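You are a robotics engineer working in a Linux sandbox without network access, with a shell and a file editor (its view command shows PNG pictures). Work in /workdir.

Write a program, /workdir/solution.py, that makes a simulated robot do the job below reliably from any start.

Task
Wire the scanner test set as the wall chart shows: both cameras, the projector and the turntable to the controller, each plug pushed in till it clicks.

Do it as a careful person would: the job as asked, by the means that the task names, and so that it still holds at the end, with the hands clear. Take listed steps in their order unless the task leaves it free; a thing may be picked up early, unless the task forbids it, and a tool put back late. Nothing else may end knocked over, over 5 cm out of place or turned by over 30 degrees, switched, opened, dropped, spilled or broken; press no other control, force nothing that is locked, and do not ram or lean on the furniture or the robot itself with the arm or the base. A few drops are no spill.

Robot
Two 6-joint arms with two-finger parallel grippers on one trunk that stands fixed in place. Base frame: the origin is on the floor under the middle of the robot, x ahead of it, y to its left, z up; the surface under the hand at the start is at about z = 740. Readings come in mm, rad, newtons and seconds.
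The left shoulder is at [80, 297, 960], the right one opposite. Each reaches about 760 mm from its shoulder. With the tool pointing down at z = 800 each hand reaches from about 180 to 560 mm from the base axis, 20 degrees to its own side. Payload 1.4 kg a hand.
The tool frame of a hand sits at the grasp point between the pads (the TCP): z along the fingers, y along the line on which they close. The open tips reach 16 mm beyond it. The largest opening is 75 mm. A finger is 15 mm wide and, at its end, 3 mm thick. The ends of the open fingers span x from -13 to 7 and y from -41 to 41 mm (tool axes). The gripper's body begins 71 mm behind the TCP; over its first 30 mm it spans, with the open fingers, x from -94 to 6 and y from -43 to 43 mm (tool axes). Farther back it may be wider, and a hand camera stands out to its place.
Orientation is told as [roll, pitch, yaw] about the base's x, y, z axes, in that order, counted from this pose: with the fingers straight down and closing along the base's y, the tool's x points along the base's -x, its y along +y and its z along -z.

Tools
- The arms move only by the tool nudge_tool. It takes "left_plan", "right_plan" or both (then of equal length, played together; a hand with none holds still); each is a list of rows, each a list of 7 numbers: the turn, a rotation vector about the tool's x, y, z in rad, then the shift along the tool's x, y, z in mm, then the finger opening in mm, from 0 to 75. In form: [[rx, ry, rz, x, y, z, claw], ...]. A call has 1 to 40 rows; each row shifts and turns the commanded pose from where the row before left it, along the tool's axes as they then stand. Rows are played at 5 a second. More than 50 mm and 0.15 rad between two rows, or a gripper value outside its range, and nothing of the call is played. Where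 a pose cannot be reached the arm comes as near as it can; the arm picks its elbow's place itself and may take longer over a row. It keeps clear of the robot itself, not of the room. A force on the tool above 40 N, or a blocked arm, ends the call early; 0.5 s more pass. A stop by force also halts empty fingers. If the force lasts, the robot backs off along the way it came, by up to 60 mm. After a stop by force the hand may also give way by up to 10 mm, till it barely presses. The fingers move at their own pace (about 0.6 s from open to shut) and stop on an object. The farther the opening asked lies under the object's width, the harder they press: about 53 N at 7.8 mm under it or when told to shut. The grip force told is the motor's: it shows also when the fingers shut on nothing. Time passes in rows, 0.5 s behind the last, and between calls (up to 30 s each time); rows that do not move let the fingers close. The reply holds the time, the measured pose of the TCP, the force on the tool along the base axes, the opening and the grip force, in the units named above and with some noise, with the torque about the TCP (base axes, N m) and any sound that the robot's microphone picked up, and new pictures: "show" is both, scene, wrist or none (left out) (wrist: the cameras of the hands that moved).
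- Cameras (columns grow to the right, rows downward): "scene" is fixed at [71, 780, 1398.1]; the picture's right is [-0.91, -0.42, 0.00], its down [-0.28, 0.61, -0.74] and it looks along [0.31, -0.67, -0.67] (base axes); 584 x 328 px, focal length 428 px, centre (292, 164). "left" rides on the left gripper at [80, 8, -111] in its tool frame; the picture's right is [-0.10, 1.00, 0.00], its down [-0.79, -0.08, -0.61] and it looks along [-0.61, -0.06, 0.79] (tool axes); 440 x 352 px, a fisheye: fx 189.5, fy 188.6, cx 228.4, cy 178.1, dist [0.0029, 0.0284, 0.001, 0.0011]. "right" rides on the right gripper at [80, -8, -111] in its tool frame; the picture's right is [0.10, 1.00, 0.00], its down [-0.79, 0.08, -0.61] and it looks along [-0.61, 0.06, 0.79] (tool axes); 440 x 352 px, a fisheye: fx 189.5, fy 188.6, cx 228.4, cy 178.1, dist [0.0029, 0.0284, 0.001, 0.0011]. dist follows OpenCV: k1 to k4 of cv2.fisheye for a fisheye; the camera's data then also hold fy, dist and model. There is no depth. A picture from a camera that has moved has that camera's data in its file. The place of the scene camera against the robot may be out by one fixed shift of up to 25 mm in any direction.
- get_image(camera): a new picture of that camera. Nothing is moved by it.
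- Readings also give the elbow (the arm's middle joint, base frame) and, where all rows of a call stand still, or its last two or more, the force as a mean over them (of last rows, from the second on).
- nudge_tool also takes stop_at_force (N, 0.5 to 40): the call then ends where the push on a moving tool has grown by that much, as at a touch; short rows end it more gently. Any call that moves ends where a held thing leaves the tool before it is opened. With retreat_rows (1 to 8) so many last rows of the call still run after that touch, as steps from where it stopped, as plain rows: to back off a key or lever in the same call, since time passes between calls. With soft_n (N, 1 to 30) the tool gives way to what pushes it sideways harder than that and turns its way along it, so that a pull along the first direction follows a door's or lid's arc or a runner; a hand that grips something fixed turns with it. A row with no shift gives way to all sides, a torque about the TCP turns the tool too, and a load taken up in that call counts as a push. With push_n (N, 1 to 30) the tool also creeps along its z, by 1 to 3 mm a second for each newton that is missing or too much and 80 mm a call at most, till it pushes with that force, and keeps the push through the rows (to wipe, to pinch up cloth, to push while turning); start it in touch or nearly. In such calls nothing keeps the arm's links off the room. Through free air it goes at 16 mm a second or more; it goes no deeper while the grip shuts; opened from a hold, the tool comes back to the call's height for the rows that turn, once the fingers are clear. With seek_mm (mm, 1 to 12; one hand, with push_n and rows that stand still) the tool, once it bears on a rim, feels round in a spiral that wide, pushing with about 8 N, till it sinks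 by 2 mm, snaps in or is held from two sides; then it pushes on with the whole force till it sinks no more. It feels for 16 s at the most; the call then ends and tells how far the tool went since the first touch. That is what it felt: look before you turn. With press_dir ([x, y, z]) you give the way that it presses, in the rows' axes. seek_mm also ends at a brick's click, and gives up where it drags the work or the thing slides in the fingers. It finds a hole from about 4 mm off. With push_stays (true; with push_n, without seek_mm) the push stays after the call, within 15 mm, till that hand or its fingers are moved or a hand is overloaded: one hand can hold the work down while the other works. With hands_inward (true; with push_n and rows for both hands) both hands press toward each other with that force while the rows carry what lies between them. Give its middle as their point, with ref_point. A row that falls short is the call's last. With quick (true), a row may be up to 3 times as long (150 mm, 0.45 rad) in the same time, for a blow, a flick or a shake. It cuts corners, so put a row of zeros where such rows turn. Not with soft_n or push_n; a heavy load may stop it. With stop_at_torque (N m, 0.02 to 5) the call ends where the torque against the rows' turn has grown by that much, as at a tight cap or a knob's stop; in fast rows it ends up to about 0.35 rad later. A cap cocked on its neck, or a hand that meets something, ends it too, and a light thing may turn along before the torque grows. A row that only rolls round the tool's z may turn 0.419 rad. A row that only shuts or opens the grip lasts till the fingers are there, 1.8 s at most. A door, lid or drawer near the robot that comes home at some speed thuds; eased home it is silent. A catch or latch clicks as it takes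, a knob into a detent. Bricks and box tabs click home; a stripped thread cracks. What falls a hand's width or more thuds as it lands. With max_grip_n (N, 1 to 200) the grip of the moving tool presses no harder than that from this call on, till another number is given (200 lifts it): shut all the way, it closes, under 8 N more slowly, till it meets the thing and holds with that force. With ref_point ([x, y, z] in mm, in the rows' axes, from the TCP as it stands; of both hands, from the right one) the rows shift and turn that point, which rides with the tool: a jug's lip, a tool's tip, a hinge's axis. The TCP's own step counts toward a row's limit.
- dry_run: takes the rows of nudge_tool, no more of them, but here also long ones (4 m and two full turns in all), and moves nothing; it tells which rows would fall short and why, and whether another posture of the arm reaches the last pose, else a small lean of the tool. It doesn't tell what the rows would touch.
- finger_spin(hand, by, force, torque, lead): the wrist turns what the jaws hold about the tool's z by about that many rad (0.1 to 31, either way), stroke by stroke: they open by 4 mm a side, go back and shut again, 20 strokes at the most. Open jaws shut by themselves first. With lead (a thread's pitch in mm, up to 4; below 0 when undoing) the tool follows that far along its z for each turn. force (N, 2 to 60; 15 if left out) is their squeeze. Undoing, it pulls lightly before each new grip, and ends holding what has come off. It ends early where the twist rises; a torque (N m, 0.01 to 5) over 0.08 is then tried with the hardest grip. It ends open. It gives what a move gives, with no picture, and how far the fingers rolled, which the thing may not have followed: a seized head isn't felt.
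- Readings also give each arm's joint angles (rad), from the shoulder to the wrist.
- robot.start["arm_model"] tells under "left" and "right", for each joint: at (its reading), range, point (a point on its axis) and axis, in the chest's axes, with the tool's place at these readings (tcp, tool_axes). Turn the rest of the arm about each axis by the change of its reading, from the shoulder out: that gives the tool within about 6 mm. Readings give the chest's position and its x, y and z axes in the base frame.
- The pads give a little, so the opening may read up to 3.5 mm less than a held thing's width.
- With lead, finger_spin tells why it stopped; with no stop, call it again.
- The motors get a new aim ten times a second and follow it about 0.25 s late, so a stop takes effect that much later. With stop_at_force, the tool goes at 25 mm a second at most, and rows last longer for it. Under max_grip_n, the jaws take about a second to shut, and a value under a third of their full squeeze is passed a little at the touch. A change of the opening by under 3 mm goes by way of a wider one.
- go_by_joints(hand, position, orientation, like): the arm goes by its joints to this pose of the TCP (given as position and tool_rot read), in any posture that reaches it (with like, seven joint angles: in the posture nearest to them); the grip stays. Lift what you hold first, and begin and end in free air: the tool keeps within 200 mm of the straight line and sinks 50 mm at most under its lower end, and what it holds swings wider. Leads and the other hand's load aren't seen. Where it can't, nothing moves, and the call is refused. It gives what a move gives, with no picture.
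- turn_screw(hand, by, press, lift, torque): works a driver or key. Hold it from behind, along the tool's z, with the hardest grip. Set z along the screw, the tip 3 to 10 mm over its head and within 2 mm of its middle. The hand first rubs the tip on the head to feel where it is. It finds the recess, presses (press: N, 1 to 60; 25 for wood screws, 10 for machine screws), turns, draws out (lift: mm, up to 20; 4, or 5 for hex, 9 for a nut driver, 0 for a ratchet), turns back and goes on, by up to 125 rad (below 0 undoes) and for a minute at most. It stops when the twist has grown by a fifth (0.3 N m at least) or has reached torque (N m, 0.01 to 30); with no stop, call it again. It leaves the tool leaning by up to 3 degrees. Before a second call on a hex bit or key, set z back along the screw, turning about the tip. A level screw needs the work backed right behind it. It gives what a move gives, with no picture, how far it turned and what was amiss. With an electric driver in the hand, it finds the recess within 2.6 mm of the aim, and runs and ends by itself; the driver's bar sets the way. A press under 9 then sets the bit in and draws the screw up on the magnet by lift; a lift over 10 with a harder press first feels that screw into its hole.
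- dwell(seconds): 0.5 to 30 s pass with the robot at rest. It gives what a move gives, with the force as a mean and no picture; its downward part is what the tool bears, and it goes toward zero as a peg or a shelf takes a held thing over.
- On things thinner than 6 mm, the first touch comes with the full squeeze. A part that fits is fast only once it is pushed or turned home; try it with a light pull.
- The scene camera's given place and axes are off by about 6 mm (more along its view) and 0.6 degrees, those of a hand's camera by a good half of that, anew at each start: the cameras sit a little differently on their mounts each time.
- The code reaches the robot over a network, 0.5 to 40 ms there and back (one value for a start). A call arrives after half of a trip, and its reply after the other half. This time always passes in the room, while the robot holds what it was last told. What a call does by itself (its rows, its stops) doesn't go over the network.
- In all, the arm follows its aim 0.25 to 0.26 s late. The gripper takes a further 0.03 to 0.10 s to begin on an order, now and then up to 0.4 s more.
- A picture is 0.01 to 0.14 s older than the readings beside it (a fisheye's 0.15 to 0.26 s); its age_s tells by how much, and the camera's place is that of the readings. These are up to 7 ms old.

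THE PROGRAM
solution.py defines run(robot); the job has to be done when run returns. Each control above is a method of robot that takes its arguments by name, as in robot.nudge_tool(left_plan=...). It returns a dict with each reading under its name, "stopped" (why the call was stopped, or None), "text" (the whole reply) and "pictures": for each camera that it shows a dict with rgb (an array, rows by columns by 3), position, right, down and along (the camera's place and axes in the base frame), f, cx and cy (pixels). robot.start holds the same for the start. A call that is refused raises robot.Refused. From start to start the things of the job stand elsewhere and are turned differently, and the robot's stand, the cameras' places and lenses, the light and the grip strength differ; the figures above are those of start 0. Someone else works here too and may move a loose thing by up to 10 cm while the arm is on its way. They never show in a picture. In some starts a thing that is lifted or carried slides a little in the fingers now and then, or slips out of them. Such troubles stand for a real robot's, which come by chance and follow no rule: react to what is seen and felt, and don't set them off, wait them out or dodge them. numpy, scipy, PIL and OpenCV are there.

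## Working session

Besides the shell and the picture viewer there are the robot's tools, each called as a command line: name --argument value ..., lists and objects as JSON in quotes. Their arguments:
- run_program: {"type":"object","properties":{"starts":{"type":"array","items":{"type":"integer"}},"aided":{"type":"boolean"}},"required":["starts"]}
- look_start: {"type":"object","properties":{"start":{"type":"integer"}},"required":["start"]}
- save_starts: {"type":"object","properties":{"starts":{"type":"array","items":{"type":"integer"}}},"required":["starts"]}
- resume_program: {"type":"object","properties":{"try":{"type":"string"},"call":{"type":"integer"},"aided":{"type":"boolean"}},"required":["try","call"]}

Start 0 reads:
time_s: 0.0
left_position: [306.2, 250.7, 1030.7]
left_tool_rot: [-0.002, -0.004, -0.004]
left_contact_force: [0.2, 1.1, -0.5]
left_torque: [0.01, -0.04, -0.04]
left_width: 75.0
left_gripper_force: 0.0
left_joint angles: [0.168, 0.096, 0.0, 1.522, 1.518, 1.569, 0.164]
left_elbow: [104.9, 291.8, 1223.0]
right_position: [268.3, -37.7, 989.8]
right_tool_rot: [0.014, 0.004, 0.016]
right_contact_force: [0.4, 1.1, 0.1]
right_torque: [0.03, 0.0, 0.03]
right_width: 75.0
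right_gripper_force: 0.1
right_joint angles: [0.801, 0.354, 0.0, 1.368, 1.412, 1.559, 0.785]
right_elbow: [138.1, -220.0, 1207.9]
chest position: [0.1, 0.2, 960.0]
chest axes: [[1.0, -0.0004, 0.0], [0.0004, 1.0, 0.0], [0.0, 0.0, 1.0]]
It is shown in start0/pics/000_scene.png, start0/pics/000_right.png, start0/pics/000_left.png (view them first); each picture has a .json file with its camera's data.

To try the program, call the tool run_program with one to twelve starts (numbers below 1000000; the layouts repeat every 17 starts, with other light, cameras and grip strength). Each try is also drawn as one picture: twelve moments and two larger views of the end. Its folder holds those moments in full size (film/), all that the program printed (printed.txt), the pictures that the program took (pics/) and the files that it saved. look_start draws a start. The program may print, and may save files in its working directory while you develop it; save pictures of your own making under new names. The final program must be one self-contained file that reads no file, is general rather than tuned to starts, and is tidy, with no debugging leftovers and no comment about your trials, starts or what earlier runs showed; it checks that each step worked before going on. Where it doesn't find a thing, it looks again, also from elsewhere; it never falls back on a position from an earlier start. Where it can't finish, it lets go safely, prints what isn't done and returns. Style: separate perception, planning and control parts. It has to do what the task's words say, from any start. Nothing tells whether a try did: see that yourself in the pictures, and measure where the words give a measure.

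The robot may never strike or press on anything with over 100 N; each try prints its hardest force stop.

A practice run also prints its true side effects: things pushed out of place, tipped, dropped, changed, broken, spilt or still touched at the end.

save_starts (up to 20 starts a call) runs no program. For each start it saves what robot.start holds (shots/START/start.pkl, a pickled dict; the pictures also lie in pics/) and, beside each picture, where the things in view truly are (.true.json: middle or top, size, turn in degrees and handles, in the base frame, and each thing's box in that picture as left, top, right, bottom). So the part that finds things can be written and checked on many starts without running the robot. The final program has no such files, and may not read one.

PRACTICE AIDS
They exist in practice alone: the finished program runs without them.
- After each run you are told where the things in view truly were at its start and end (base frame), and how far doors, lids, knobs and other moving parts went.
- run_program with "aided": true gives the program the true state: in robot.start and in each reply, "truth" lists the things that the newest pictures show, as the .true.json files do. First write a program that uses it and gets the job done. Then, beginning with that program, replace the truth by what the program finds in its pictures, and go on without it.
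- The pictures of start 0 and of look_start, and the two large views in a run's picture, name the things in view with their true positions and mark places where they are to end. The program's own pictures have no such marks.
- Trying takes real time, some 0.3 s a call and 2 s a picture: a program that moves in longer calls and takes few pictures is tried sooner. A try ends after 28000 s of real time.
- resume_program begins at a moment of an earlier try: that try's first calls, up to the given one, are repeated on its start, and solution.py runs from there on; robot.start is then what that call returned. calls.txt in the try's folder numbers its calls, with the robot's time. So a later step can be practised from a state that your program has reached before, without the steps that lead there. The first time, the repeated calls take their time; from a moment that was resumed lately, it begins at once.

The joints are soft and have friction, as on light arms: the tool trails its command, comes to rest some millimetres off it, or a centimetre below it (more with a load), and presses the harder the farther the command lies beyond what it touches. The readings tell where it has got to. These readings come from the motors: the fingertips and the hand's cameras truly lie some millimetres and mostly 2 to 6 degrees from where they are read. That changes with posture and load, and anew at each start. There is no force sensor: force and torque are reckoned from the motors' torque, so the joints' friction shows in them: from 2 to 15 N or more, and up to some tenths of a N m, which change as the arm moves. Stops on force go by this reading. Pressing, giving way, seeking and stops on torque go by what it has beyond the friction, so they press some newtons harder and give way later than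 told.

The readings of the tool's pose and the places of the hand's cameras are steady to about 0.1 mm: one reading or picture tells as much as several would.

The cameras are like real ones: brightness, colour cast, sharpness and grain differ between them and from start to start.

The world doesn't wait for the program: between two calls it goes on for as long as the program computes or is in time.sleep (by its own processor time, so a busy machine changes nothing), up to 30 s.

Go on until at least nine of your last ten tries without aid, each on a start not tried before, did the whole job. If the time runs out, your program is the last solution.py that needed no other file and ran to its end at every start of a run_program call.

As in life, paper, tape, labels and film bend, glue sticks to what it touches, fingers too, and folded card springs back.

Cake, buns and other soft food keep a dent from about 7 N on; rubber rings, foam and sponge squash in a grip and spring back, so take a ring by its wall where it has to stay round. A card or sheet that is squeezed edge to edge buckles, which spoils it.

```bash
cd /workdir; ls -laR . | head -50; cat start0/pics/*.json; nproc; free -g; python3 -c "import cv2, scipy, numpy; print(cv2.__version__, scipy.__version__, numpy.__version__)"
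```

```text
.:
total 16
drwxr-xr-x  4 agent agent 4096 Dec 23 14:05 .
drwxr-xr-x 22 root  root  4096 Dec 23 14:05 ..
drwxr-xr-x  2 agent agent 4096 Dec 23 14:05 pics
drwxr-xr-x  3 agent agent 4096 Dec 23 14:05 start0

./pics:
total 8
drwxr-xr-x 2 agent agent 4096 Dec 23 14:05 .
drwxr-xr-x 4 agent agent 4096 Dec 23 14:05 ..

./start0:
total 12
drwxr-xr-x 3 agent agent 4096 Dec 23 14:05 .
drwxr-xr-x 4 agent agent 4096 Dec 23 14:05 ..
drwxr-xr-x 2 agent agent 4096 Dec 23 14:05 pics

./start0/pics:
total 728
drwxr-xr-x 2 agent agent   4096 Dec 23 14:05 .
drwxr-xr-x 3 agent agent   4096 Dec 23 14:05 ..
-rw-r--r-- 1 agent agent    271 Jan  1  1970 000_left.json
-rw-r--r-- 1 agent agent 206075 Jan  1  1970 000_left.png
-rw-r--r-- 1 agent agent    270 Jan  1  1970 000_right.json
-rw-r--r-- 1 agent agent 213024 Jan  1  1970 000_right.png
-rw-r--r-- 1 agent agent    196 Jan  1  1970 000_scene.json
-rw-r--r-- 1 agent agent 296887 Jan  1  1970 000_scene.png
{"position": [225.4, 259.4, 1141.2], "right": [0.1009, 0.9949, -0.0035], "down": [0.7837, -0.0773, 0.6164], "along": [0.6129, -0.065, -0.7874], "f": 189.5, "cx": 228.4, "cy": 178.1, "fy": 188.6, "dist": [0.0029, 0.0284, 0.001, 0.0011], "model": "fisheye", "age_s": 0.193}{"position": [187.5, -47.7, 1100.9], "right": [-0.1124, 0.9936, 0.0126], "down": [0.7878, 0.0813, 0.6106], "along": [0.6056, 0.0786, -0.7918], "f": 189.5, "cx": 228.4, "cy": 178.1, "fy": 188.6, "dist": [0.0029, 0.0284, 0.001, 0.0011], "model": "fisheye", "age_s": 0.175}{"position": [71.0, 780.0, 1398.1], "right": [-0.9073, -0.4204, 0.0], "down": [-0.2827, 0.6101, -0.7402], "along": [0.3112, -0.6716, -0.6724], "f": 427.9, "cx": 292.0, "cy": 164.0, "age_s": 0.033}2
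               total        used        free      shared  buff/cache   available
Mem:               3           0           3           0           0           3
Swap:              0           0           0
4.12.0 1.16.1 2.3.5
```

View /workdir/start0/pics/000_scene.png

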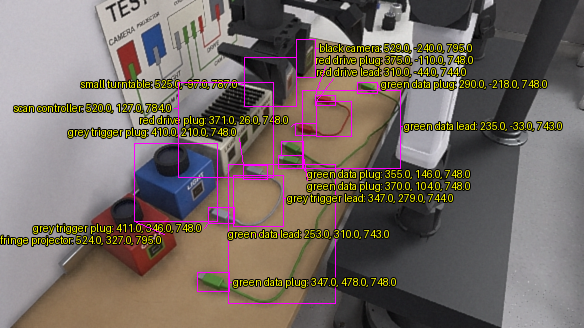

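View /workdir/start0/pics/000_right.png

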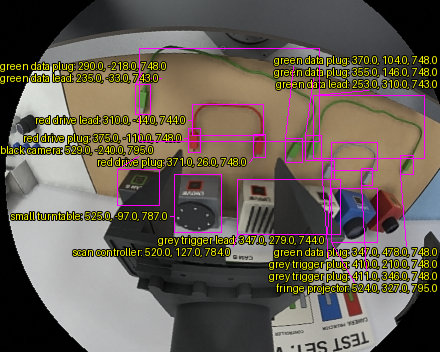

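View /workdir/start0/pics/000_left.png

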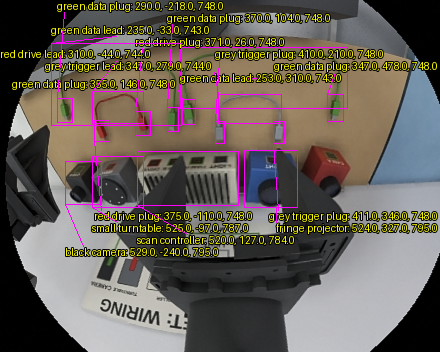

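save_starts --starts '[0,1,2,3,4,5,6,7,8,9,10,11,12,13,14,15,16]'

```text
shots/0: start.pkl, pics/000_scene.true.json, pics/000_right.true.json, pics/000_left.true.json
shots/1: start.pkl, pics/000_scene.true.json, pics/000_right.true.json, pics/000_left.true.json
shots/2: start.pkl, pics/000_scene.true.json, pics/000_right.true.json, pics/000_left.true.json
shots/3: start.pkl, pics/000_scene.true.json, pics/000_right.true.json, pics/000_left.true.json
shots/4: start.pkl, pics/000_scene.true.json, pics/000_right.true.json, pics/000_left.true.json
shots/5: start.pkl, pics/000_scene.true.json, pics/000_right.true.json, pics/000_left.true.json
shots/6: start.pkl, pics/000_scene.true.json, pics/000_right.true.json, pics/000_left.true.json
shots/7: start.pkl, pics/000_scene.true.json, pics/000_right.true.json, pics/000_left.true.json
shots/8: start.pkl, pics/000_scene.true.json, pics/000_right.true.json, pics/000_left.true.json
shots/9: start.pkl, pics/000_scene.true.json, pics/000_right.true.json, pics/000_left.true.json
shots/10: start.pkl, pics/000_scene.true.json, pics/000_right.true.json, pics/000_left.true.json
shots/11: start.pkl, pics/000_scene.true.json, pics/000_right.true.json, pics/000_left.true.json
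shots/12: start.pkl, pics/000_scene.true.json, pics/000_right.true.json, pics/000_left.true.json
shots/13: start.pkl, pics/000_scene.true.json, pics/000_right.true.json, pics/000_left.true.json
shots/14: start.pkl, pics/000_scene.true.json, pics/000_right.true.json, pics/000_left.true.json
shots/15: start.pkl, pics/000_scene.true.json, pics/000_right.true.json, pics/000_left.true.json
shots/16: start.pkl, pics/000_scene.true.json, pics/000_right.true.json, pics/000_left.true.json
```

```bash
cd /workdir; ls -R shots/0; cat shots/0/pics/000_left.true.json; echo; python3 -c "
import pickle
s=pickle.load(open('shots/0/start.pkl','rb'))
for k,v in s.items():
    if k=='pictures':
        for c,p in v.items(): print(c,{a:(b if a!='rgb' else b.shape) for a,b in p.items()})
    else: print(k,':',v)
"; pip list 2>/dev/null; which gcc g++ cc
```

```text
shots/0:
pics
start.pkl

shots/0/pics:
000_left.json
000_left.png
000_left.true.json
000_right.json
000_right.png
000_right.true.json
000_scene.json
000_scene.png
000_scene.true.json
{"time_s": 0.0, "things": [{"name": "green data lead", "centre": [253.0, 310.0, 743.0], "corners": [[252.0, 157.0, 742.0], [327.0, 145.0, 748.0], [320.0, 477.0, 748.0], [241.0, 464.0, 742.0]], "top_z": 748.0, "box": [180, 47, 347, 108]}, {"name": "green data plug", "centre": [355.0, 146.0, 748.0], "size": [18.0, 16.0, 59.0], "yaw": -89.0, "tilt": 90, "foot_top_z": [740.0, 756.0], "box": [182, 99, 195, 124]}, {"name": "green data plug", "centre": [347.0, 478.0, 748.0], "size": [18.0, 16.0, 59.0], "yaw": -89.0, "tilt": 90, "foot_top_z": [740.0, 756.0], "box": [327, 94, 343, 121]}, {"name": "grey trigger lead", "centre": [347.0, 279.0, 744.0], "corners": [[343.0, 221.0, 743.0], [384.0, 210.0, 748.0], [386.0, 346.0, 748.0], [344.0, 336.0, 743.0]], "top_z":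 749.0, "box": [218, 94, 281, 123]}, {"name": "grey trigger plug", "centre": [410.0, 210.0, 748.0], "size": [18.0, 16.0, 55.0], "yaw": -91.0, "tilt": 90, "foot_top_z": [740.0, 756.0], "box": [215, 121, 224, 143]}, {"name": "grey trigger plug", "centre": [411.0, 346.0, 748.0], "size": [18.0, 16.0, 55.0], "yaw": -91.0, "tilt": 90, "foot_top_z": [740.0, 756.0], "box": [273, 121, 284, 143]}, {"name": "red drive lead", "centre": [310.0, -44.0, 744.0], "corners": [[306.0, -102.0, 743.0], [349.0, -111.0, 748.0], [345.0, 25.0, 748.0], [304.0, 14.0, 743.0]], "top_z": 749.0, "box": [92, 91, 143, 123]}, {"name": "red drive plug", "centre": [371.0, 26.0, 748.0], "size": [18.0, 16.0, 56.0], "yaw": -88.0, "tilt": 90, "foot_top_z": [740.0, 756.0], "box": [135, 111, 150, 135]}, {"name": "red drive plug", "centre": [375.0, -110.0, 748.0], "size": [18.0, 16.0, 56.0], "yaw": -88.0, "tilt": 90, "foot_top_z": [740.0, 756.0], "box": [94, 120, 109, 141]}, {"name": "green data lead", "centre": [235.0, -33.0, 743.0], "corners": [[263.0, -211.0, 748.0], [343.0, 111.0, 748.0], [269.0, 122.0, 742.0], [193.0, -180.0, 742.0]], "top_z": 748.0, "box": [51, 43, 181, 125]}, {"name": "green data plug", "centre": [370.0, 104.0, 748.0], "size": [18.0, 16.0, 59.0], "yaw": -104.0, "tilt": 90, "foot_top_z": [740.0, 756.0], "box": [167, 107, 178, 131]}, {"name": "green data plug", "centre": [290.0, -218.0, 748.0], "size": [18.0, 16.0, 59.0], "yaw": -104.0, "tilt": 90, "foot_top_z": [740.0, 756.0], "box": [57, 98, 72, 122]}, {"name": "small turntable", "centre": [525.0, -97.0, 787.0], "size": [110.0, 108.0, 94.0], "yaw": -85.0, "tilt": 0, "foot_top_z": [740.0, 834.0], "box": [92, 156, 143, 207]}, {"name": "fringe projector", "centre": [524.0, 327.0, 795.0], "size": [110.0, 108.0, 110.0], "yaw": -96.0, "tilt": 0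, "foot_top_z": [740.0, 850.0], "box": [244, 150, 297, 207]}, {"name": "scan controller", "centre": [520.0, 127.0, 784.0], "size": [240.0, 108.0, 88.0], "yaw": -89.0, "tilt": 0, "foot_top_z": [740.0, 828.0], "box": [137, 151, 238, 205]}, {"name": "black camera", "centre": [529.0, -240.0, 795.0], "size": [85.0, 108.0, 110.0], "yaw": -90.0, "tilt": 0, "foot_top_z": [740.0, 850.0], "box": [65, 161, 101, 204]}]}
stopped : None
text : time_s: 0.0
left_position: [306.2, 250.7, 1030.7]
left_tool_rot: [-0.002, -0.004, -0.004]
left_contact_force: [0.2, 1.1, -0.5]
left_torque: [0.01, -0.04, -0.04]
left_width: 75.0
left_gripper_force: 0.0
left_joint angles: [0.168, 0.096, 0.0, 1.522, 1.518, 1.569, 0.164]
left_elbow: [104.9, 291.8, 1223.0]
right_position: [268.3, -37.7, 989.8]
right_tool_rot: [0.014, 0.004, 0.016]
right_contact_force: [0.4, 1.1, 0.1]
right_torque: [0.03, 0.0, 0.03]
right_width: 75.0
right_gripper_force: 0.1
right_joint angles: [0.801, 0.354, 0.0, 1.368, 1.412, 1.559, 0.785]
right_elbow: [138.1, -220.0, 1207.9]
chest position: [0.1, 0.2, 960.0]
chest axes: [[1.0, -0.0004, 0.0], [0.0004, 1.0, 0.0], [0.0, 0.0, 1.0]]
time_s : 0.0
left_position : [306.2, 250.7, 1030.7]
left_tool_rot : [-0.002, -0.004, -0.004]
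left_contact_force : [0.2, 1.1, -0.5]
left_torque : [0.01, -0.04, -0.04]
left_width : 75.0
left_gripper_force : 0.0
left_joint angles : [0.168, 0.096, 0.0, 1.522, 1.518, 1.569, 0.164]
left_elbow : [104.9, 291.8, 1223.0]
right_position : [268.3, -37.7, 989.8]
right_tool_rot : [0.014, 0.004, 0.016]
right_contact_force : [0.4, 1.1, 0.1]
right_torque : [0.03, 0.0, 0.03]
right_width : 75.0
right_gripper_force : 0.1
right_joint angles : [0.801, 0.354, 0.0, 1.368, 1.412, 1.559, 0.785]
right_elbow : [138.1, -220.0, 1207.9]
chest position : [0.1, 0.2, 960.0]
chest axes : [[1.0, -0.0004, 0.0], [0.0004, 1.0, 0.0], [0.0, 0.0, 1.0]]
scene {'position': array([  71. ,  780. , 1398.1]), 'right': array([-0.9073, -0.4204,  0.    ]), 'down': array([-0.2827,  0.6101, -0.7402]), 'along': array([ 0.3112, -0.6716, -0.6724]), 'f': 427.9, 'cx': 292.0, 'cy': 164.0, 'age_s': 0.033, 'rgb': (328, 584, 3)}
right {'position': array([ 187.5,  -47.7, 1100.9]), 'right': array([-0.1124,  0.9936,  0.0126]), 'down': array([0.7878, 0.0813, 0.6106]), 'along': array([ 0.6056,  0.0786, -0.7918]), 'f': 189.5, 'cx': 228.4, 'cy': 178.1, 'fy': 188.6, 'dist': array([0.0029, 0.0284, 0.001 , 0.0011]), 'model': 'fisheye', 'age_s': 0.175, 'rgb': (352, 440, 3)}
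left {'position': array([ 225.4,  259.4, 1141.2]), 'right': array([ 0.1009,  0.9949, -0.0035]), 'down': array([ 0.7837, -0.0773,  0.6164]), 'along': array([ 0.6129, -0.065 , -0.7874]), 'f': 189.5, 'cx': 228.4, 'cy': 178.1, 'fy': 188.6, 'dist': array([0.0029, 0.0284, 0.001 , 0.0011]), 'model': 'fisheye', 'age_s': 0.193, 'rgb': (352, 440, 3)}
arm_model : {'left': {'at': [0.1672, 0.09687, 0.0, 1.5214, 1.51879, 1.56905, 0.16441], 'range': [[-2.58309, 3.01942], [-1.53589, 2.05949], [0.0, 0.0], [0.03491, 3.05433], [-1.53589, 1.53589], [0.03491, 3.10669], [-2.05949, 2.05949]], 'point': [[60.0, 300.0, -40.9], [79.7, 296.6, 0.0], [79.7, 296.6, 0.0], [104.9, 292.4, 262.8], [349.0, 251.2, 311.1], [388.3, 244.6, 237.3], [349.5, 251.1, 201.8]], 'axis': [[0.0, 0.0, -1.0], [0.1664, 0.9861, 0.0], [0.0, 0.0, 0.0], [0.1664, 0.9861, 0.0], [0.1664, 0.9861, 0.0], [0.9861, -0.1664, 0.0046], [-0.0042, 0.0024, 1.0]], 'slides': [False, False, False, False, False, False, False], 'tcp': [306.0, 250.9, 70.6], 'tool_axes': [[-1.0, 0.0028, -0.0042], [0.0028, 1.0, -0.0024], [0.0042, -0.0024, -1.0]]}, 'right': {'at': [0.80058, 0.35413, 0.0, 1.36764, 1.41267, 1.5584, 0.78505], 'range': [[-2.58309, 3.01942], [-1.53589, 2.05949], [0.0, 0.0], [0.03491, 3.05433], [-1.53589, 1.53589], [0.03491, 3.10669], [-2.05949, 2.05949]], 'point': [[60.0, -300.0, -40.9], [73.9, -285.6, 0.0], [73.9, -285.6, 0.0], [137.6, -219.9, 247.6], [312.6, -39.6, 270.1], [340.5, -10.9, 196.4], [312.8, -38.7, 160.8]], 'axis': [[0.0, 0.0, 1.0], [-0.7178, 0.6963, 0.0], [0.0, 0.0, 0.0], [-0.7178, 0.6963, 0.0], [-0.7178, 0.6963, 0.0], [-0.6963, -0.7177, -0.0071], [-0.0039, 0.0138, -0.9999]], 'slides': [False, False, False, False, False, False, False], 'tcp': [268.3, -37.6, 30.0], 'tool_axes': [[-0.9999, -0.0155, 0.0037], [-0.0155, 0.9998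, 0.0138], [-0.0039, 0.0138, -0.9999]]}}which: no gcc in (/usr/local/sbin:/usr/local/bin:/usr/sbin:/usr/bin:/sbin:/bin)
which: no g++ in (/usr/local/sbin:/usr/local/bin:/usr/sbin:/usr/bin:/sbin:/bin)
which: no cc in (/usr/local/sbin:/usr/local/bin:/usr/sbin:/usr/bin:/sbin:/bin)
```

```bash
cd /workdir; mkdir -p v; cat > mont.py <<'E'
import pickle,cv2,numpy as np,sys
def load(i): return pickle.load(open(f'shots/{i}/start.pkl','rb'))
ims=[load(i)['pictures']['scene']['rgb'] for i in range(17)]+[np.zeros((328,584,3),np.uint8)]
for k in range(2):
    m=np.vstack([np.hstack(ims[k*9+r*3:k*9+r*3+3]) for r in range(3)])
    cv2.imwrite(f'v/scene{k}.png',m[...,::-1])
s=load(0)
for c in ['scene','left','right']:
    cv2.imwrite(f'v/s0_{c}.png',cv2.resize(s['pictures'][c]['rgb'],None,fx=3,fy=3,interpolation=cv2.INTER_CUBIC)[...,::-1])
E
python3 mont.py
```

```text
(no output)
```

View /workdir/v/s0_scene.png

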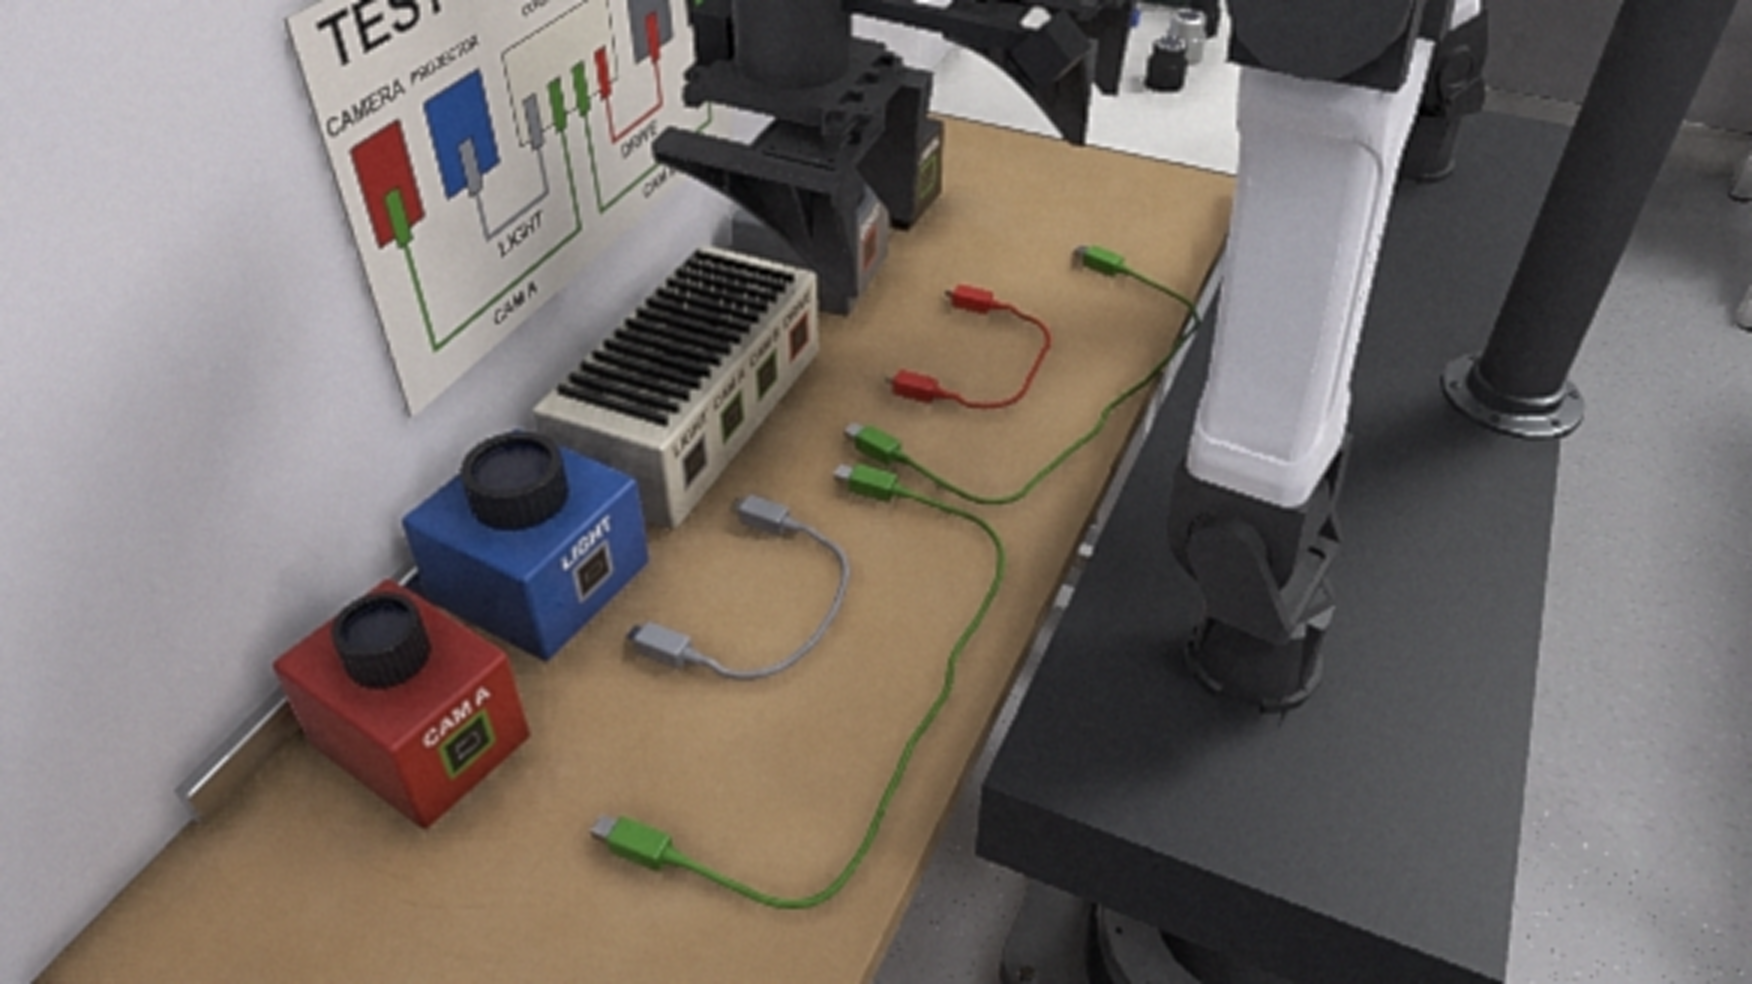

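View /workdir/v/scene0.png

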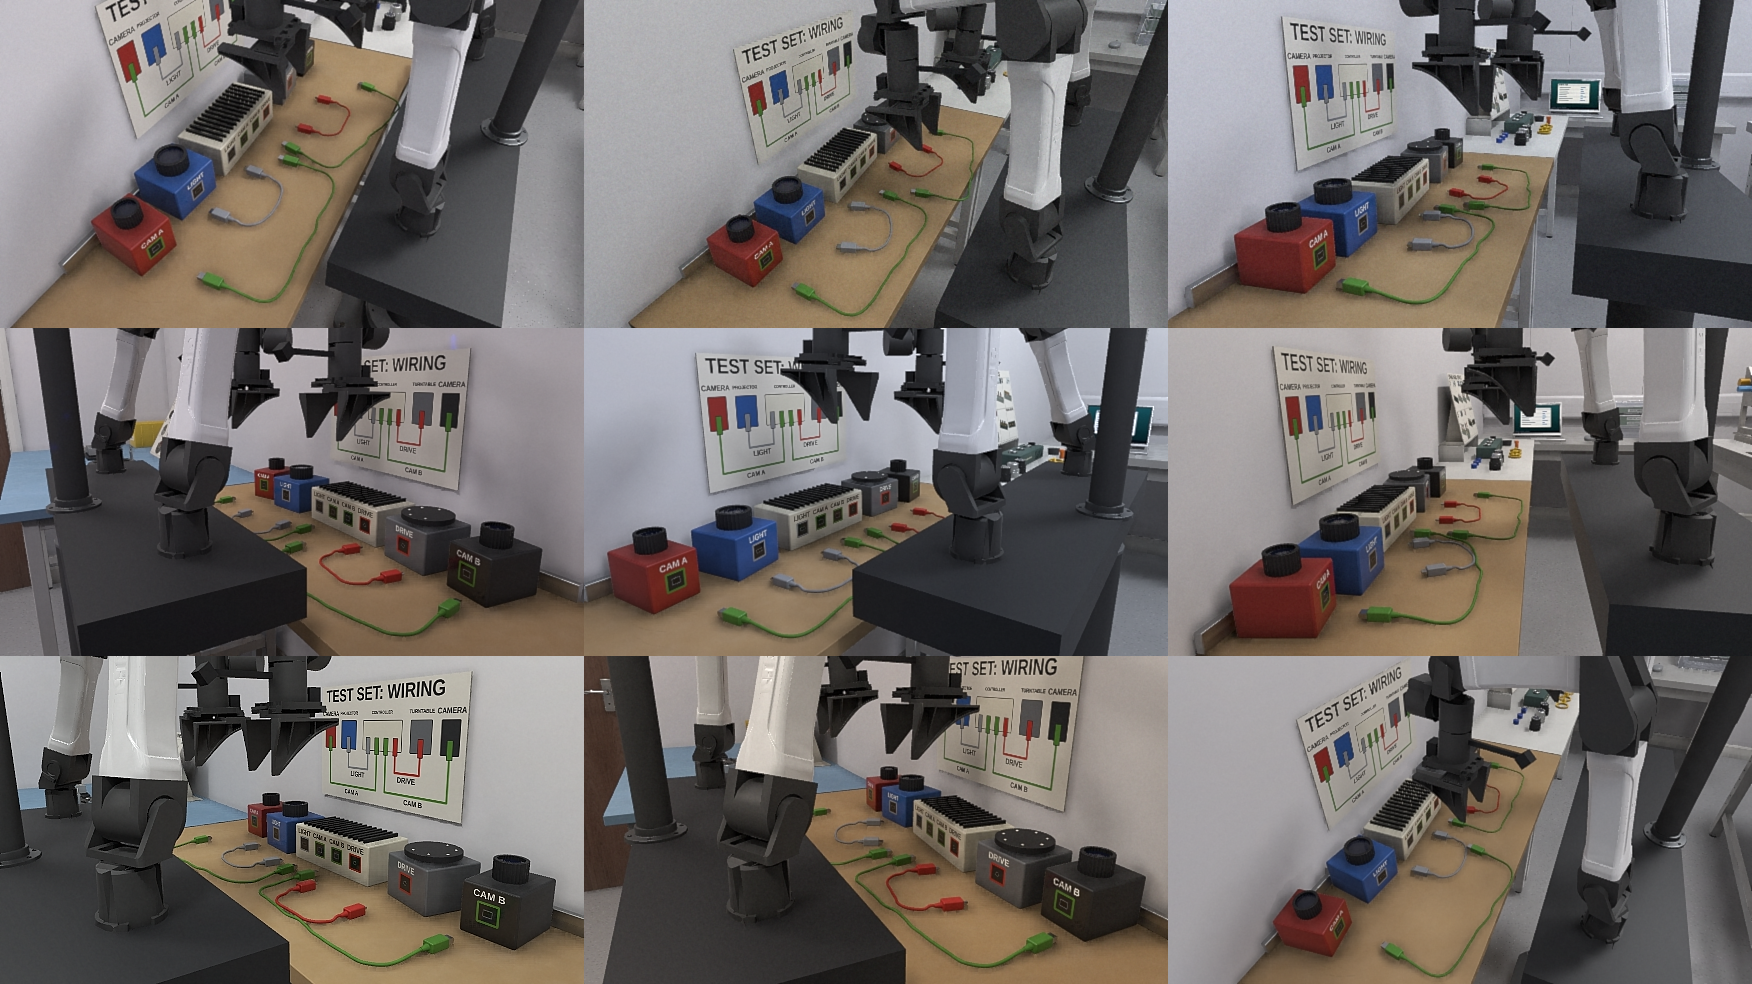

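View /workdir/v/scene1.png

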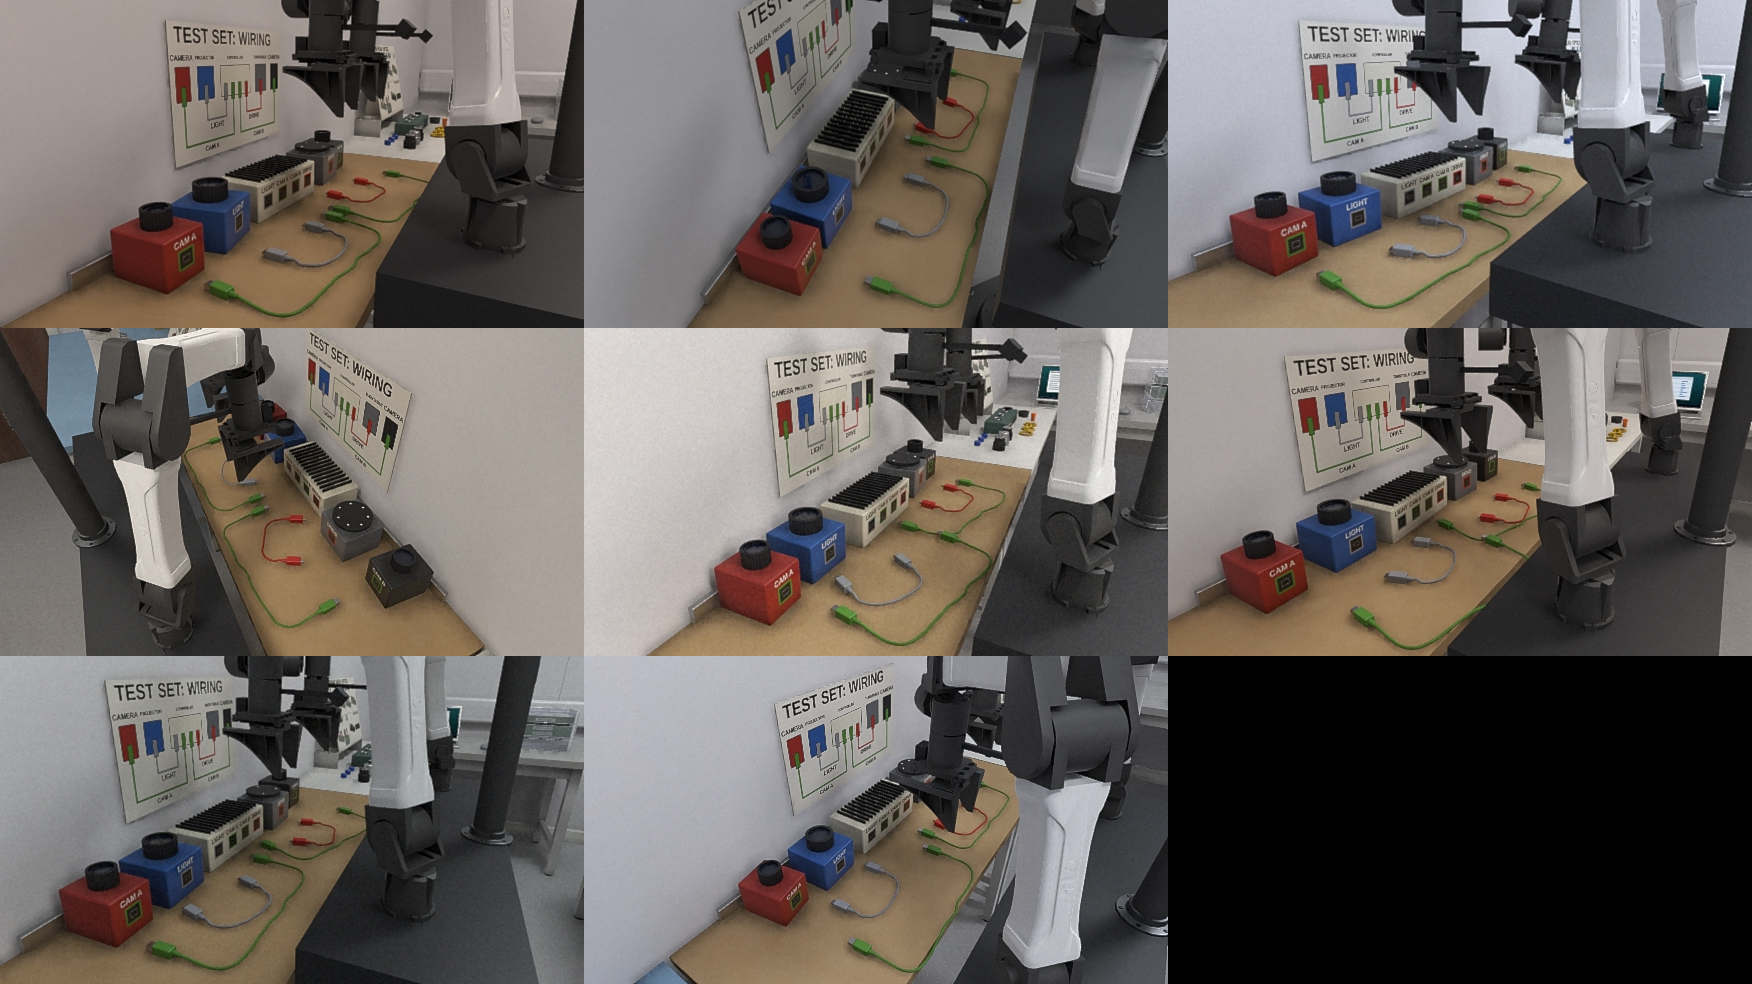

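View /workdir/v/s0_left.png

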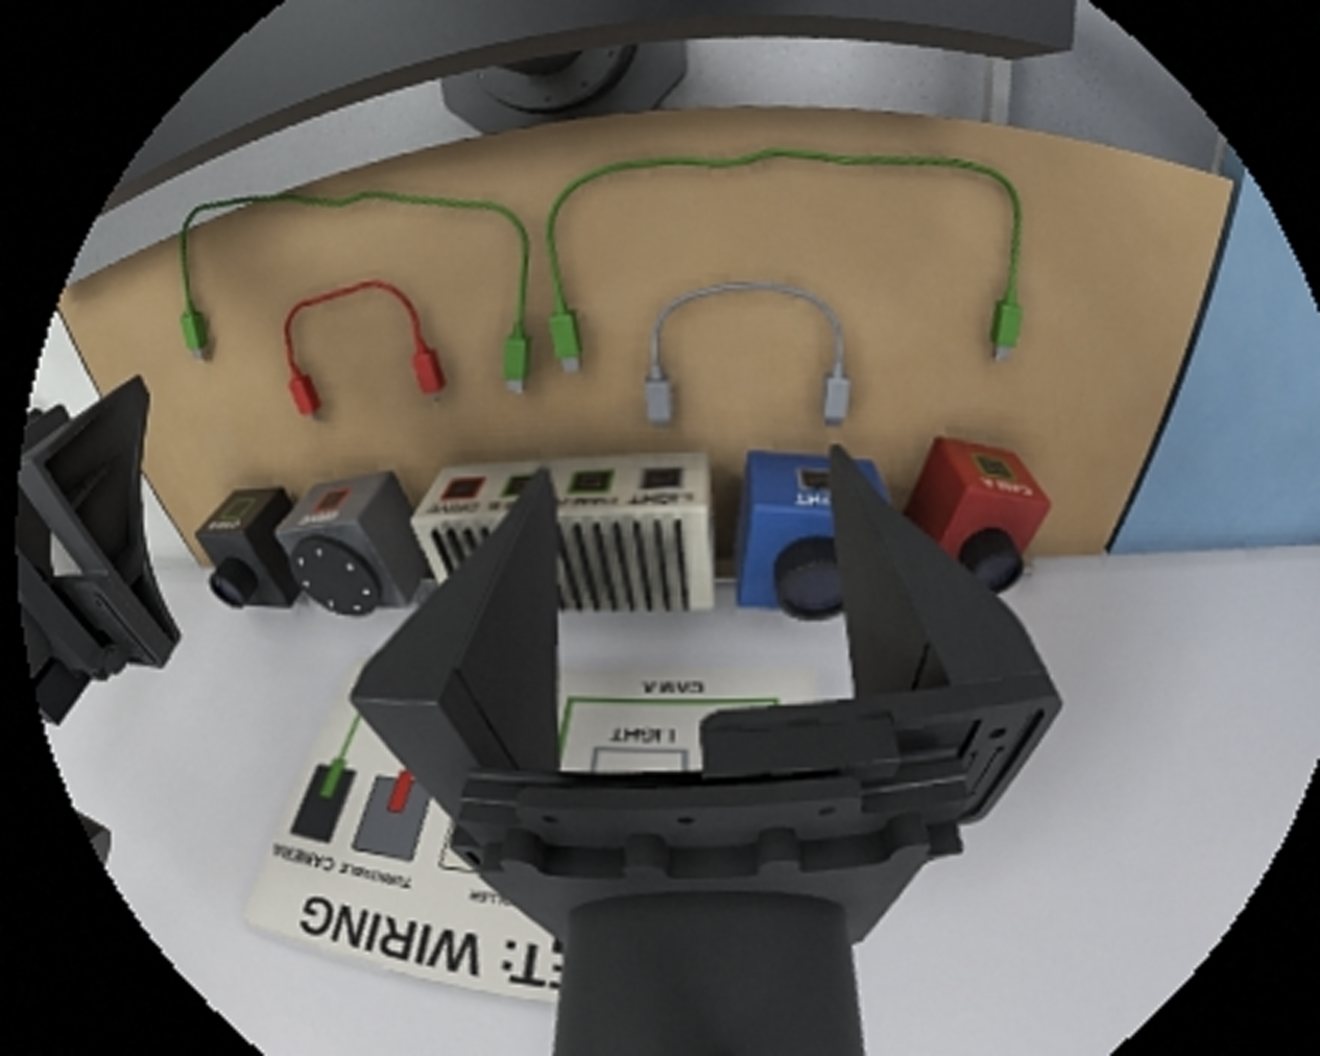

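```bash
cd /workdir; cat > tr.py <<'E'
import json,pickle
for i in range(17):
    th={}
    for c in ['scene','left','right']:
        for t in json.load(open(f'shots/{i}/pics/000_{c}.true.json'))['things']:
            th[(t['name'],tuple(t.get('centre',[0])))]=t
    s=pickle.load(open(f'shots/{i}/start.pkl','rb'))
    print('START',i,s['left_position'],s['right_position'],s['left_tool_rot'],s['chest position'], s['pictures']['left']['f'],s['pictures']['left']['cx'])
    L=sorted([t for t in th.values() if 'lead' not in t['name']],key=lambda t:('plug' in t['name'],-t['centre'][1]))
    print('  ',' | '.join(f"{t['name'].split()[-1][:4]} {t['centre'][0]:.0f},{t['centre'][1]:.0f},{t['foot_top_z'][0]:.0f} {t['yaw']+90:.0f}" for t in L if 'plug' not in t['name']))
    print('  ',' | '.join(f"{t['name'][:4]} {t['centre'][0]:.0f},{t['centre'][1]:.0f} {t['yaw']+90:.0f}" for t in L if 'plug'  in t['name']))
E
python3 tr.py
```

```text
START 0 [306.2, 250.7, 1030.7] [268.3, -37.7, 989.8] [-0.002, -0.004, -0.004] [0.1, 0.2, 960.0] 189.5 228.4
   proj 524,327,740 -6 | cont 520,127,740 1 | turn 525,-97,740 5 | came 529,-240,740 0
   gree 347,478 1 | grey 411,346 -1 | grey 410,210 -1 | gree 355,146 1 | gree 370,104 -14 | red  371,26 2 | red  375,-110 2 | gree 290,-218 -14
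START 1 [286.5, 174.1, 989.9] [263.8, -78.3, 988.5] [0.007, -0.011, -0.014] [-0.1, -0.0, 960.2] 189.5 228.4
   proj 558,291,740 -1 | cont 568,73,740 4 | turn 563,-126,740 1 | came 561,-249,740 -3
   gree 410,436 -1 | grey 397,302 23 | grey 450,176 23 | gree 402,104 -1 | gree 336,56 14 | red  448,-21 -17 | red  408,-151 -17 | gree 416,-266 14
START 2 [320.1, 232.2, 988.0] [266.6, -46.7, 989.5] [0.002, -0.002, -0.007] [-0.1, 0.0, 960.0] 189.5 228.4
   came 572,411,740 3 | proj 573,283,740 1 | cont 566,73,740 5 | turn 572,-149,740 8
   gree 455,421 -4 | grey 414,267 13 | grey 446,135 13 | gree 430,90 -4 | gree 376,50 9 | red  441,-21 -17 | red  403,-151 -17 | gree 427,-278 9
START 3 [269.1, 48.9, 991.2] [330.5, -216.6, 988.9] [-0.002, -0.014, -0.016] [-0.1, 0.4, 960.0] 189.5 228.4
   proj 513,147,740 8 | cont 529,-80,740 0 | turn 513,-295,740 -4 | came 510,-436,740 -7
   gree 352,288 9 | grey 340,141 17 | grey 377,9 17 | gree 404,-40 9 | gree 328,-125 12 | red  418,-192 -8 | red  398,-326 -8 | gree 397,-450 12
START 4 [291.1, 269.7, 1029.7] [269.1, -22.9, 989.7] [0.002, -0.005, -0.01] [-0.1, -0.1, 960.1] 189.5 228.4
   proj 510,342,740 9 | cont 529,120,740 0 | turn 522,-95,740 -5 | came 521,-234,740 9
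   gree 352,470 7 | grey 377,351 3 | grey 384,215 3 | gree 393,141 7 | gree 390,68 -10 | red  363,6 9 | red  386,-128 10 | gree 335,-259 -10
START 5 [246.0, 112.9, 1028.0] [303.9, -134.9, 989.0] [-0.014, 0.009, -0.016] [-0.0, -0.0, 960.0] 189.5 228.4
   proj 554,197,740 1 | cont 579,-30,740 0 | turn 574,-237,740 7 | came 561,-379,740 0
   gree 447,309 5 | grey 401,155 27 | grey 462,34 27 | gree 475,-22 5 | gree 391,-25 -1 | red  441,-118 7 | red  459,-253 7 | gree 383,-356 -1
START 6 [262.6, 65.0, 990.3] [293.1, -155.4, 988.7] [-0.012, 0.005, -0.016] [0.1, 0.1, 960.1] 189.5 228.4
   proj 559,174,740 -4 | cont 565,-24,740 1 | turn 563,-251,740 -12 | came 569,-387,740 5
   gree 375,342 10 | grey 450,211 -8 | grey 432,76 -8 | gree 432,15 10 | gree 446,-38 -1 | red  411,-89 1 | red  413,-226 2 | gree 437,-370 -1
START 7 [289.5, 167.3, 987.6] [306.9, -125.5, 989.1] [-0.01, 0.004, -0.009] [0.1, -0.1, 959.8] 189.5 228.4
   proj 523,228,740 6 | cont 519,8,740 -6 | turn 506,-199,740 4 | came 527,-323,740 1
   gree 324,362 3 | grey 416,224 -26 | grey 357,101 -26 | gree 344,30 3 | gree 373,-18 7 | red  391,-76 -13 | red  361,-208 -13 | gree 410,-348 7
START 8 [330.8, 219.9, 988.5] [286.2, -424.9, 985.6] [0.009, -0.005, -0.005] [0.1, 0.1, 960.0] 189.5 228.4
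   proj 570,284,740 -7 | cont 572,80,740 2 | came 558,-280,740 -1 | lens 390,-665,740 0
   gree 410,426 -9 | grey 456,217 4 | gree 358,97 -10 | grey 466,81 4 | gree 445,16 1 | red  438,-52 13 | red  468,-185 13 | gree 450,-316 1
START 9 [300.8, 139.5, 989.2] [312.3, -110.9, 988.8] [-0.016, 0.004, -0.014] [0.0, 0.0, 960.2] 189.5 228.4
   proj 516,234,740 9 | cont 518,15,740 -5 | turn 506,-205,740 1 | came 525,-325,740 1
   gree 392,381 -8 | grey 371,253 -5 | grey 359,118 -5 | gree 346,53 -8 | gree 346,10 -6 | red  392,-78 -10 | red  368,-212 -10 | gree 311,-320 -6
START 10 [308.1, 249.1, 1017.1] [262.9, -82.4, 988.0] [0.004, 0.0, -0.007] [-0.2, 0.1, 959.9] 189.5 228.4
   came 509,415,740 0 | proj 506,300,740 -3 | cont 516,76,740 0 | turn 518,-146,740 -7
   gree 339,396 -3 | grey 367,270 -5 | grey 354,135 -5 | gree 324,65 -3 | gree 388,9 -1 | red  387,-42 -15 | red  352,-174 -15 | gree 385,-323 -1
START 11 [317.7, 237.5, 988.3] [267.4, -64.0, 988.0] [0.0, -0.003, -0.009] [0.2, 0.0, 960.1] 189.5 228.4
   came 573,421,740 0 | proj 570,284,740 -7 | cont 561,65,740 -2 | turn 557,-136,740 5
   gree 433,429 -7 | grey 403,296 18 | grey 446,167 18 | gree 394,99 -7 | gree 419,57 5 | red  416,0 8 | red  434,-134 8 | gree 449,-274 5
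START 12 [293.2, 163.2, 988.5] [264.4, -74.7, 988.6] [0.009, -0.011, -0.016] [0.2, -0.1, 960.0] 189.5 228.4
   came 522,365,740 4 | proj 519,225,740 -5 | cont 529,20,740 0 | turn 502,-189,740 0
   gree 325,382 3 | grey 398,253 -19 | grey 352,125 -19 | gree 343,51 3 | gree 333,1 4 | red  411,-72 -30 | red  343,-190 -30 | gree 357,-330 4
START 13 [287.0, 169.0, 1028.7] [304.7, -129.4, 989.1] [-0.016, 0.006, -0.007] [-0.0, -0.1, 960.0] 189.5 228.4
   proj 527,243,740 -4 | cont 507,24,740 -1 | turn 513,-198,740 3 | came 523,-318,740 -4
   gree 380,352 -13 | grey 424,282 -29 | grey 358,163 -29 | gree 307,28 -13 | gree 403,20 -8 | red  403,-114 -7 | red  386,-249 -7 | gree 359,-309 -7
START 14 [295.7, 156.8, 988.5] [305.1, -134.1, 989.2] [0.004, -0.005, -0.014] [-0.2, -0.0, 959.9] 189.5 228.4
   proj 574,223,740 -2 | cont 569,23,740 5 | turn 572,-186,740 -2 | came 579,-340,740 0
   gree 381,349 -10 | grey 406,235 19 | grey 450,106 19 | gree 324,23 -9 | gree 457,9 -13 | red  389,-71 13 | red  420,-204 13 | gree 386,-316 -12
START 15 [304.1, 134.4, 989.0] [302.6, -134.8, 989.2] [-0.012, 0.002, -0.014] [-0.1, -0.0, 960.0] 189.5 228.4
   proj 515,235,740 1 | cont 521,24,740 -2 | turn 503,-175,740 0 | came 529,-340,740 0
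   gree 394,387 0 | grey 411,288 -16 | grey 373,157 -16 | gree 396,55 0 | gree 414,-18 -18 | red  351,-67 13 | red  381,-200 13 | gree 309,-333 -18
START 16 [263.2, 76.0, 988.7] [320.4, -230.4, 989.0] [-0.002, -0.005, -0.01] [0.1, 0.0, 959.9] 189.5 228.4
   proj 566,133,740 3 | cont 572,-84,740 0 | turn 578,-302,740 0 | came 572,-442,740 0
   gree 356,259 4 | grey 450,202 6 | grey 464,66 6 | gree 378,-73 4 | gree 424,-125 -1 | red  413,-182 -9 | red  392,-316 -9 | gree 417,-457 -1
```

```bash
cd /workdir; mkdir -p dev; cat > dev/base0.py <<'E'
import numpy as np, pickle, time
from scipy.spatial.transform import Rotation as Rot
R0=np.diag([-1.,1,-1])
def ori(roll,pitch,yaw): return Rot.from_euler('xyz',[roll,pitch,yaw]).as_matrix()@R0
LOG=[]
class Arm:
    def __init__(s,robot,side):
        s.r=robot; s.side=side; s.last=robot.start; s.claw=75
        s.p,s.R=s.pose()
    def pose(s):
        return np.array(s.last[s.side+'_position']),ori(*s.last[s.side+'_tool_rot'])
    def rows(s,p,R,claw,step=30,hold=0):
        rv=Rot.from_matrix(s.R.T@R).as_rotvec()
        n=int(max(1,np.ceil(np.linalg.norm(p-s.p)/step),np.ceil(np.linalg.norm(rv)/0.12)))
        out=[];Rc=s.R
        for i in range(n):
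            out.append([*(rv/n),*(Rc.T@(p-s.p)/n),claw]); Rc=Rc@Rot.from_rotvec(rv/n).as_matrix()
        return [[float(x) for x in r] for r in out]+[[0,0,0,0,0,0,claw]]*hold
    def go(s,p,R=None,claw=None,step=30,hold=0,tag='',**kw):
        p=np.array(p,float); R=s.R if R is None else R
        if claw is not None: s.claw=claw
        t=time.time()
        s.last=s.r.nudge_tool(**{s.side+'_plan':s.rows(p,R,s.claw,step,hold)},**kw)
        s.p,s.R=p,R
        mp,mR=s.pose()
        print(tag,s.side,'t',s.last['time_s'],'real %.1f'%(time.time()-t),'cmd',p.round(1),'err',(mp-p).round(1),np.degrees(Rot.from_matrix(mR@R.T).as_rotvec()).round(1),'F',s.last[s.side+'_contact_force'],'w',s.last[s.side+'_width'],s.last['stopped'])
        LOG.append(dict(tag=tag,side=s.side,p=p,R=R,reply=s.last))
        return s.last
def save(): pickle.dump(LOG,open('log.pkl','wb'))
E
cat > dev/e1.py <<'E'
def run(robot):
    import os
    print(os.getcwd(), [a for a in dir(robot) if not a.startswith('_')])
    L=Arm(robot,'left'); Rr=Arm(robot,'right')
    d=np.radians
    Rr.go([300,-300,950],ori(0,0,0))
    L.go([330,300,900],ori(0,d(-10),0),show='wrist',hold=2)
    print(L.last['text']); print(L.last.keys())
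    for y in [470,327,210,150,100,40]:
        L.go([380,y,820],ori(0,d(-30),0),show='wrist',hold=2)
        L.go([420,y,790],ori(0,d(-30),0),show='wrist',hold=2)
    L.go([347,478,820],ori(0,d(-30),0),show='wrist',hold=2)
    L.go([347,478,785],ori(0,d(-30),0),show='both',hold=2)
    for k in range(6): L.go(L.p+[0,1,0])
    for k in range(6): L.go(L.p+[0,-1,0])
    for k in range(6): L.go(L.p+[0,0,1])
    for k in range(6): L.go(L.p+[0,0,-1])
    L.go([330,350,950],ori(0,d(-10),0))
    for y in [-240,-97,40,100]:
        Rr.go([380,y,820],ori(0,d(-30),0),show='wrist',hold=2)
        Rr.go([420,y,790],ori(0,d(-30),0),show='wrist',hold=2)
    r=robot.get_image(camera='scene'); print(r.keys()); print(r['text'])
    save()
E
cat dev/base0.py dev/e1.py > solution.py
```

```text
(no output)
```

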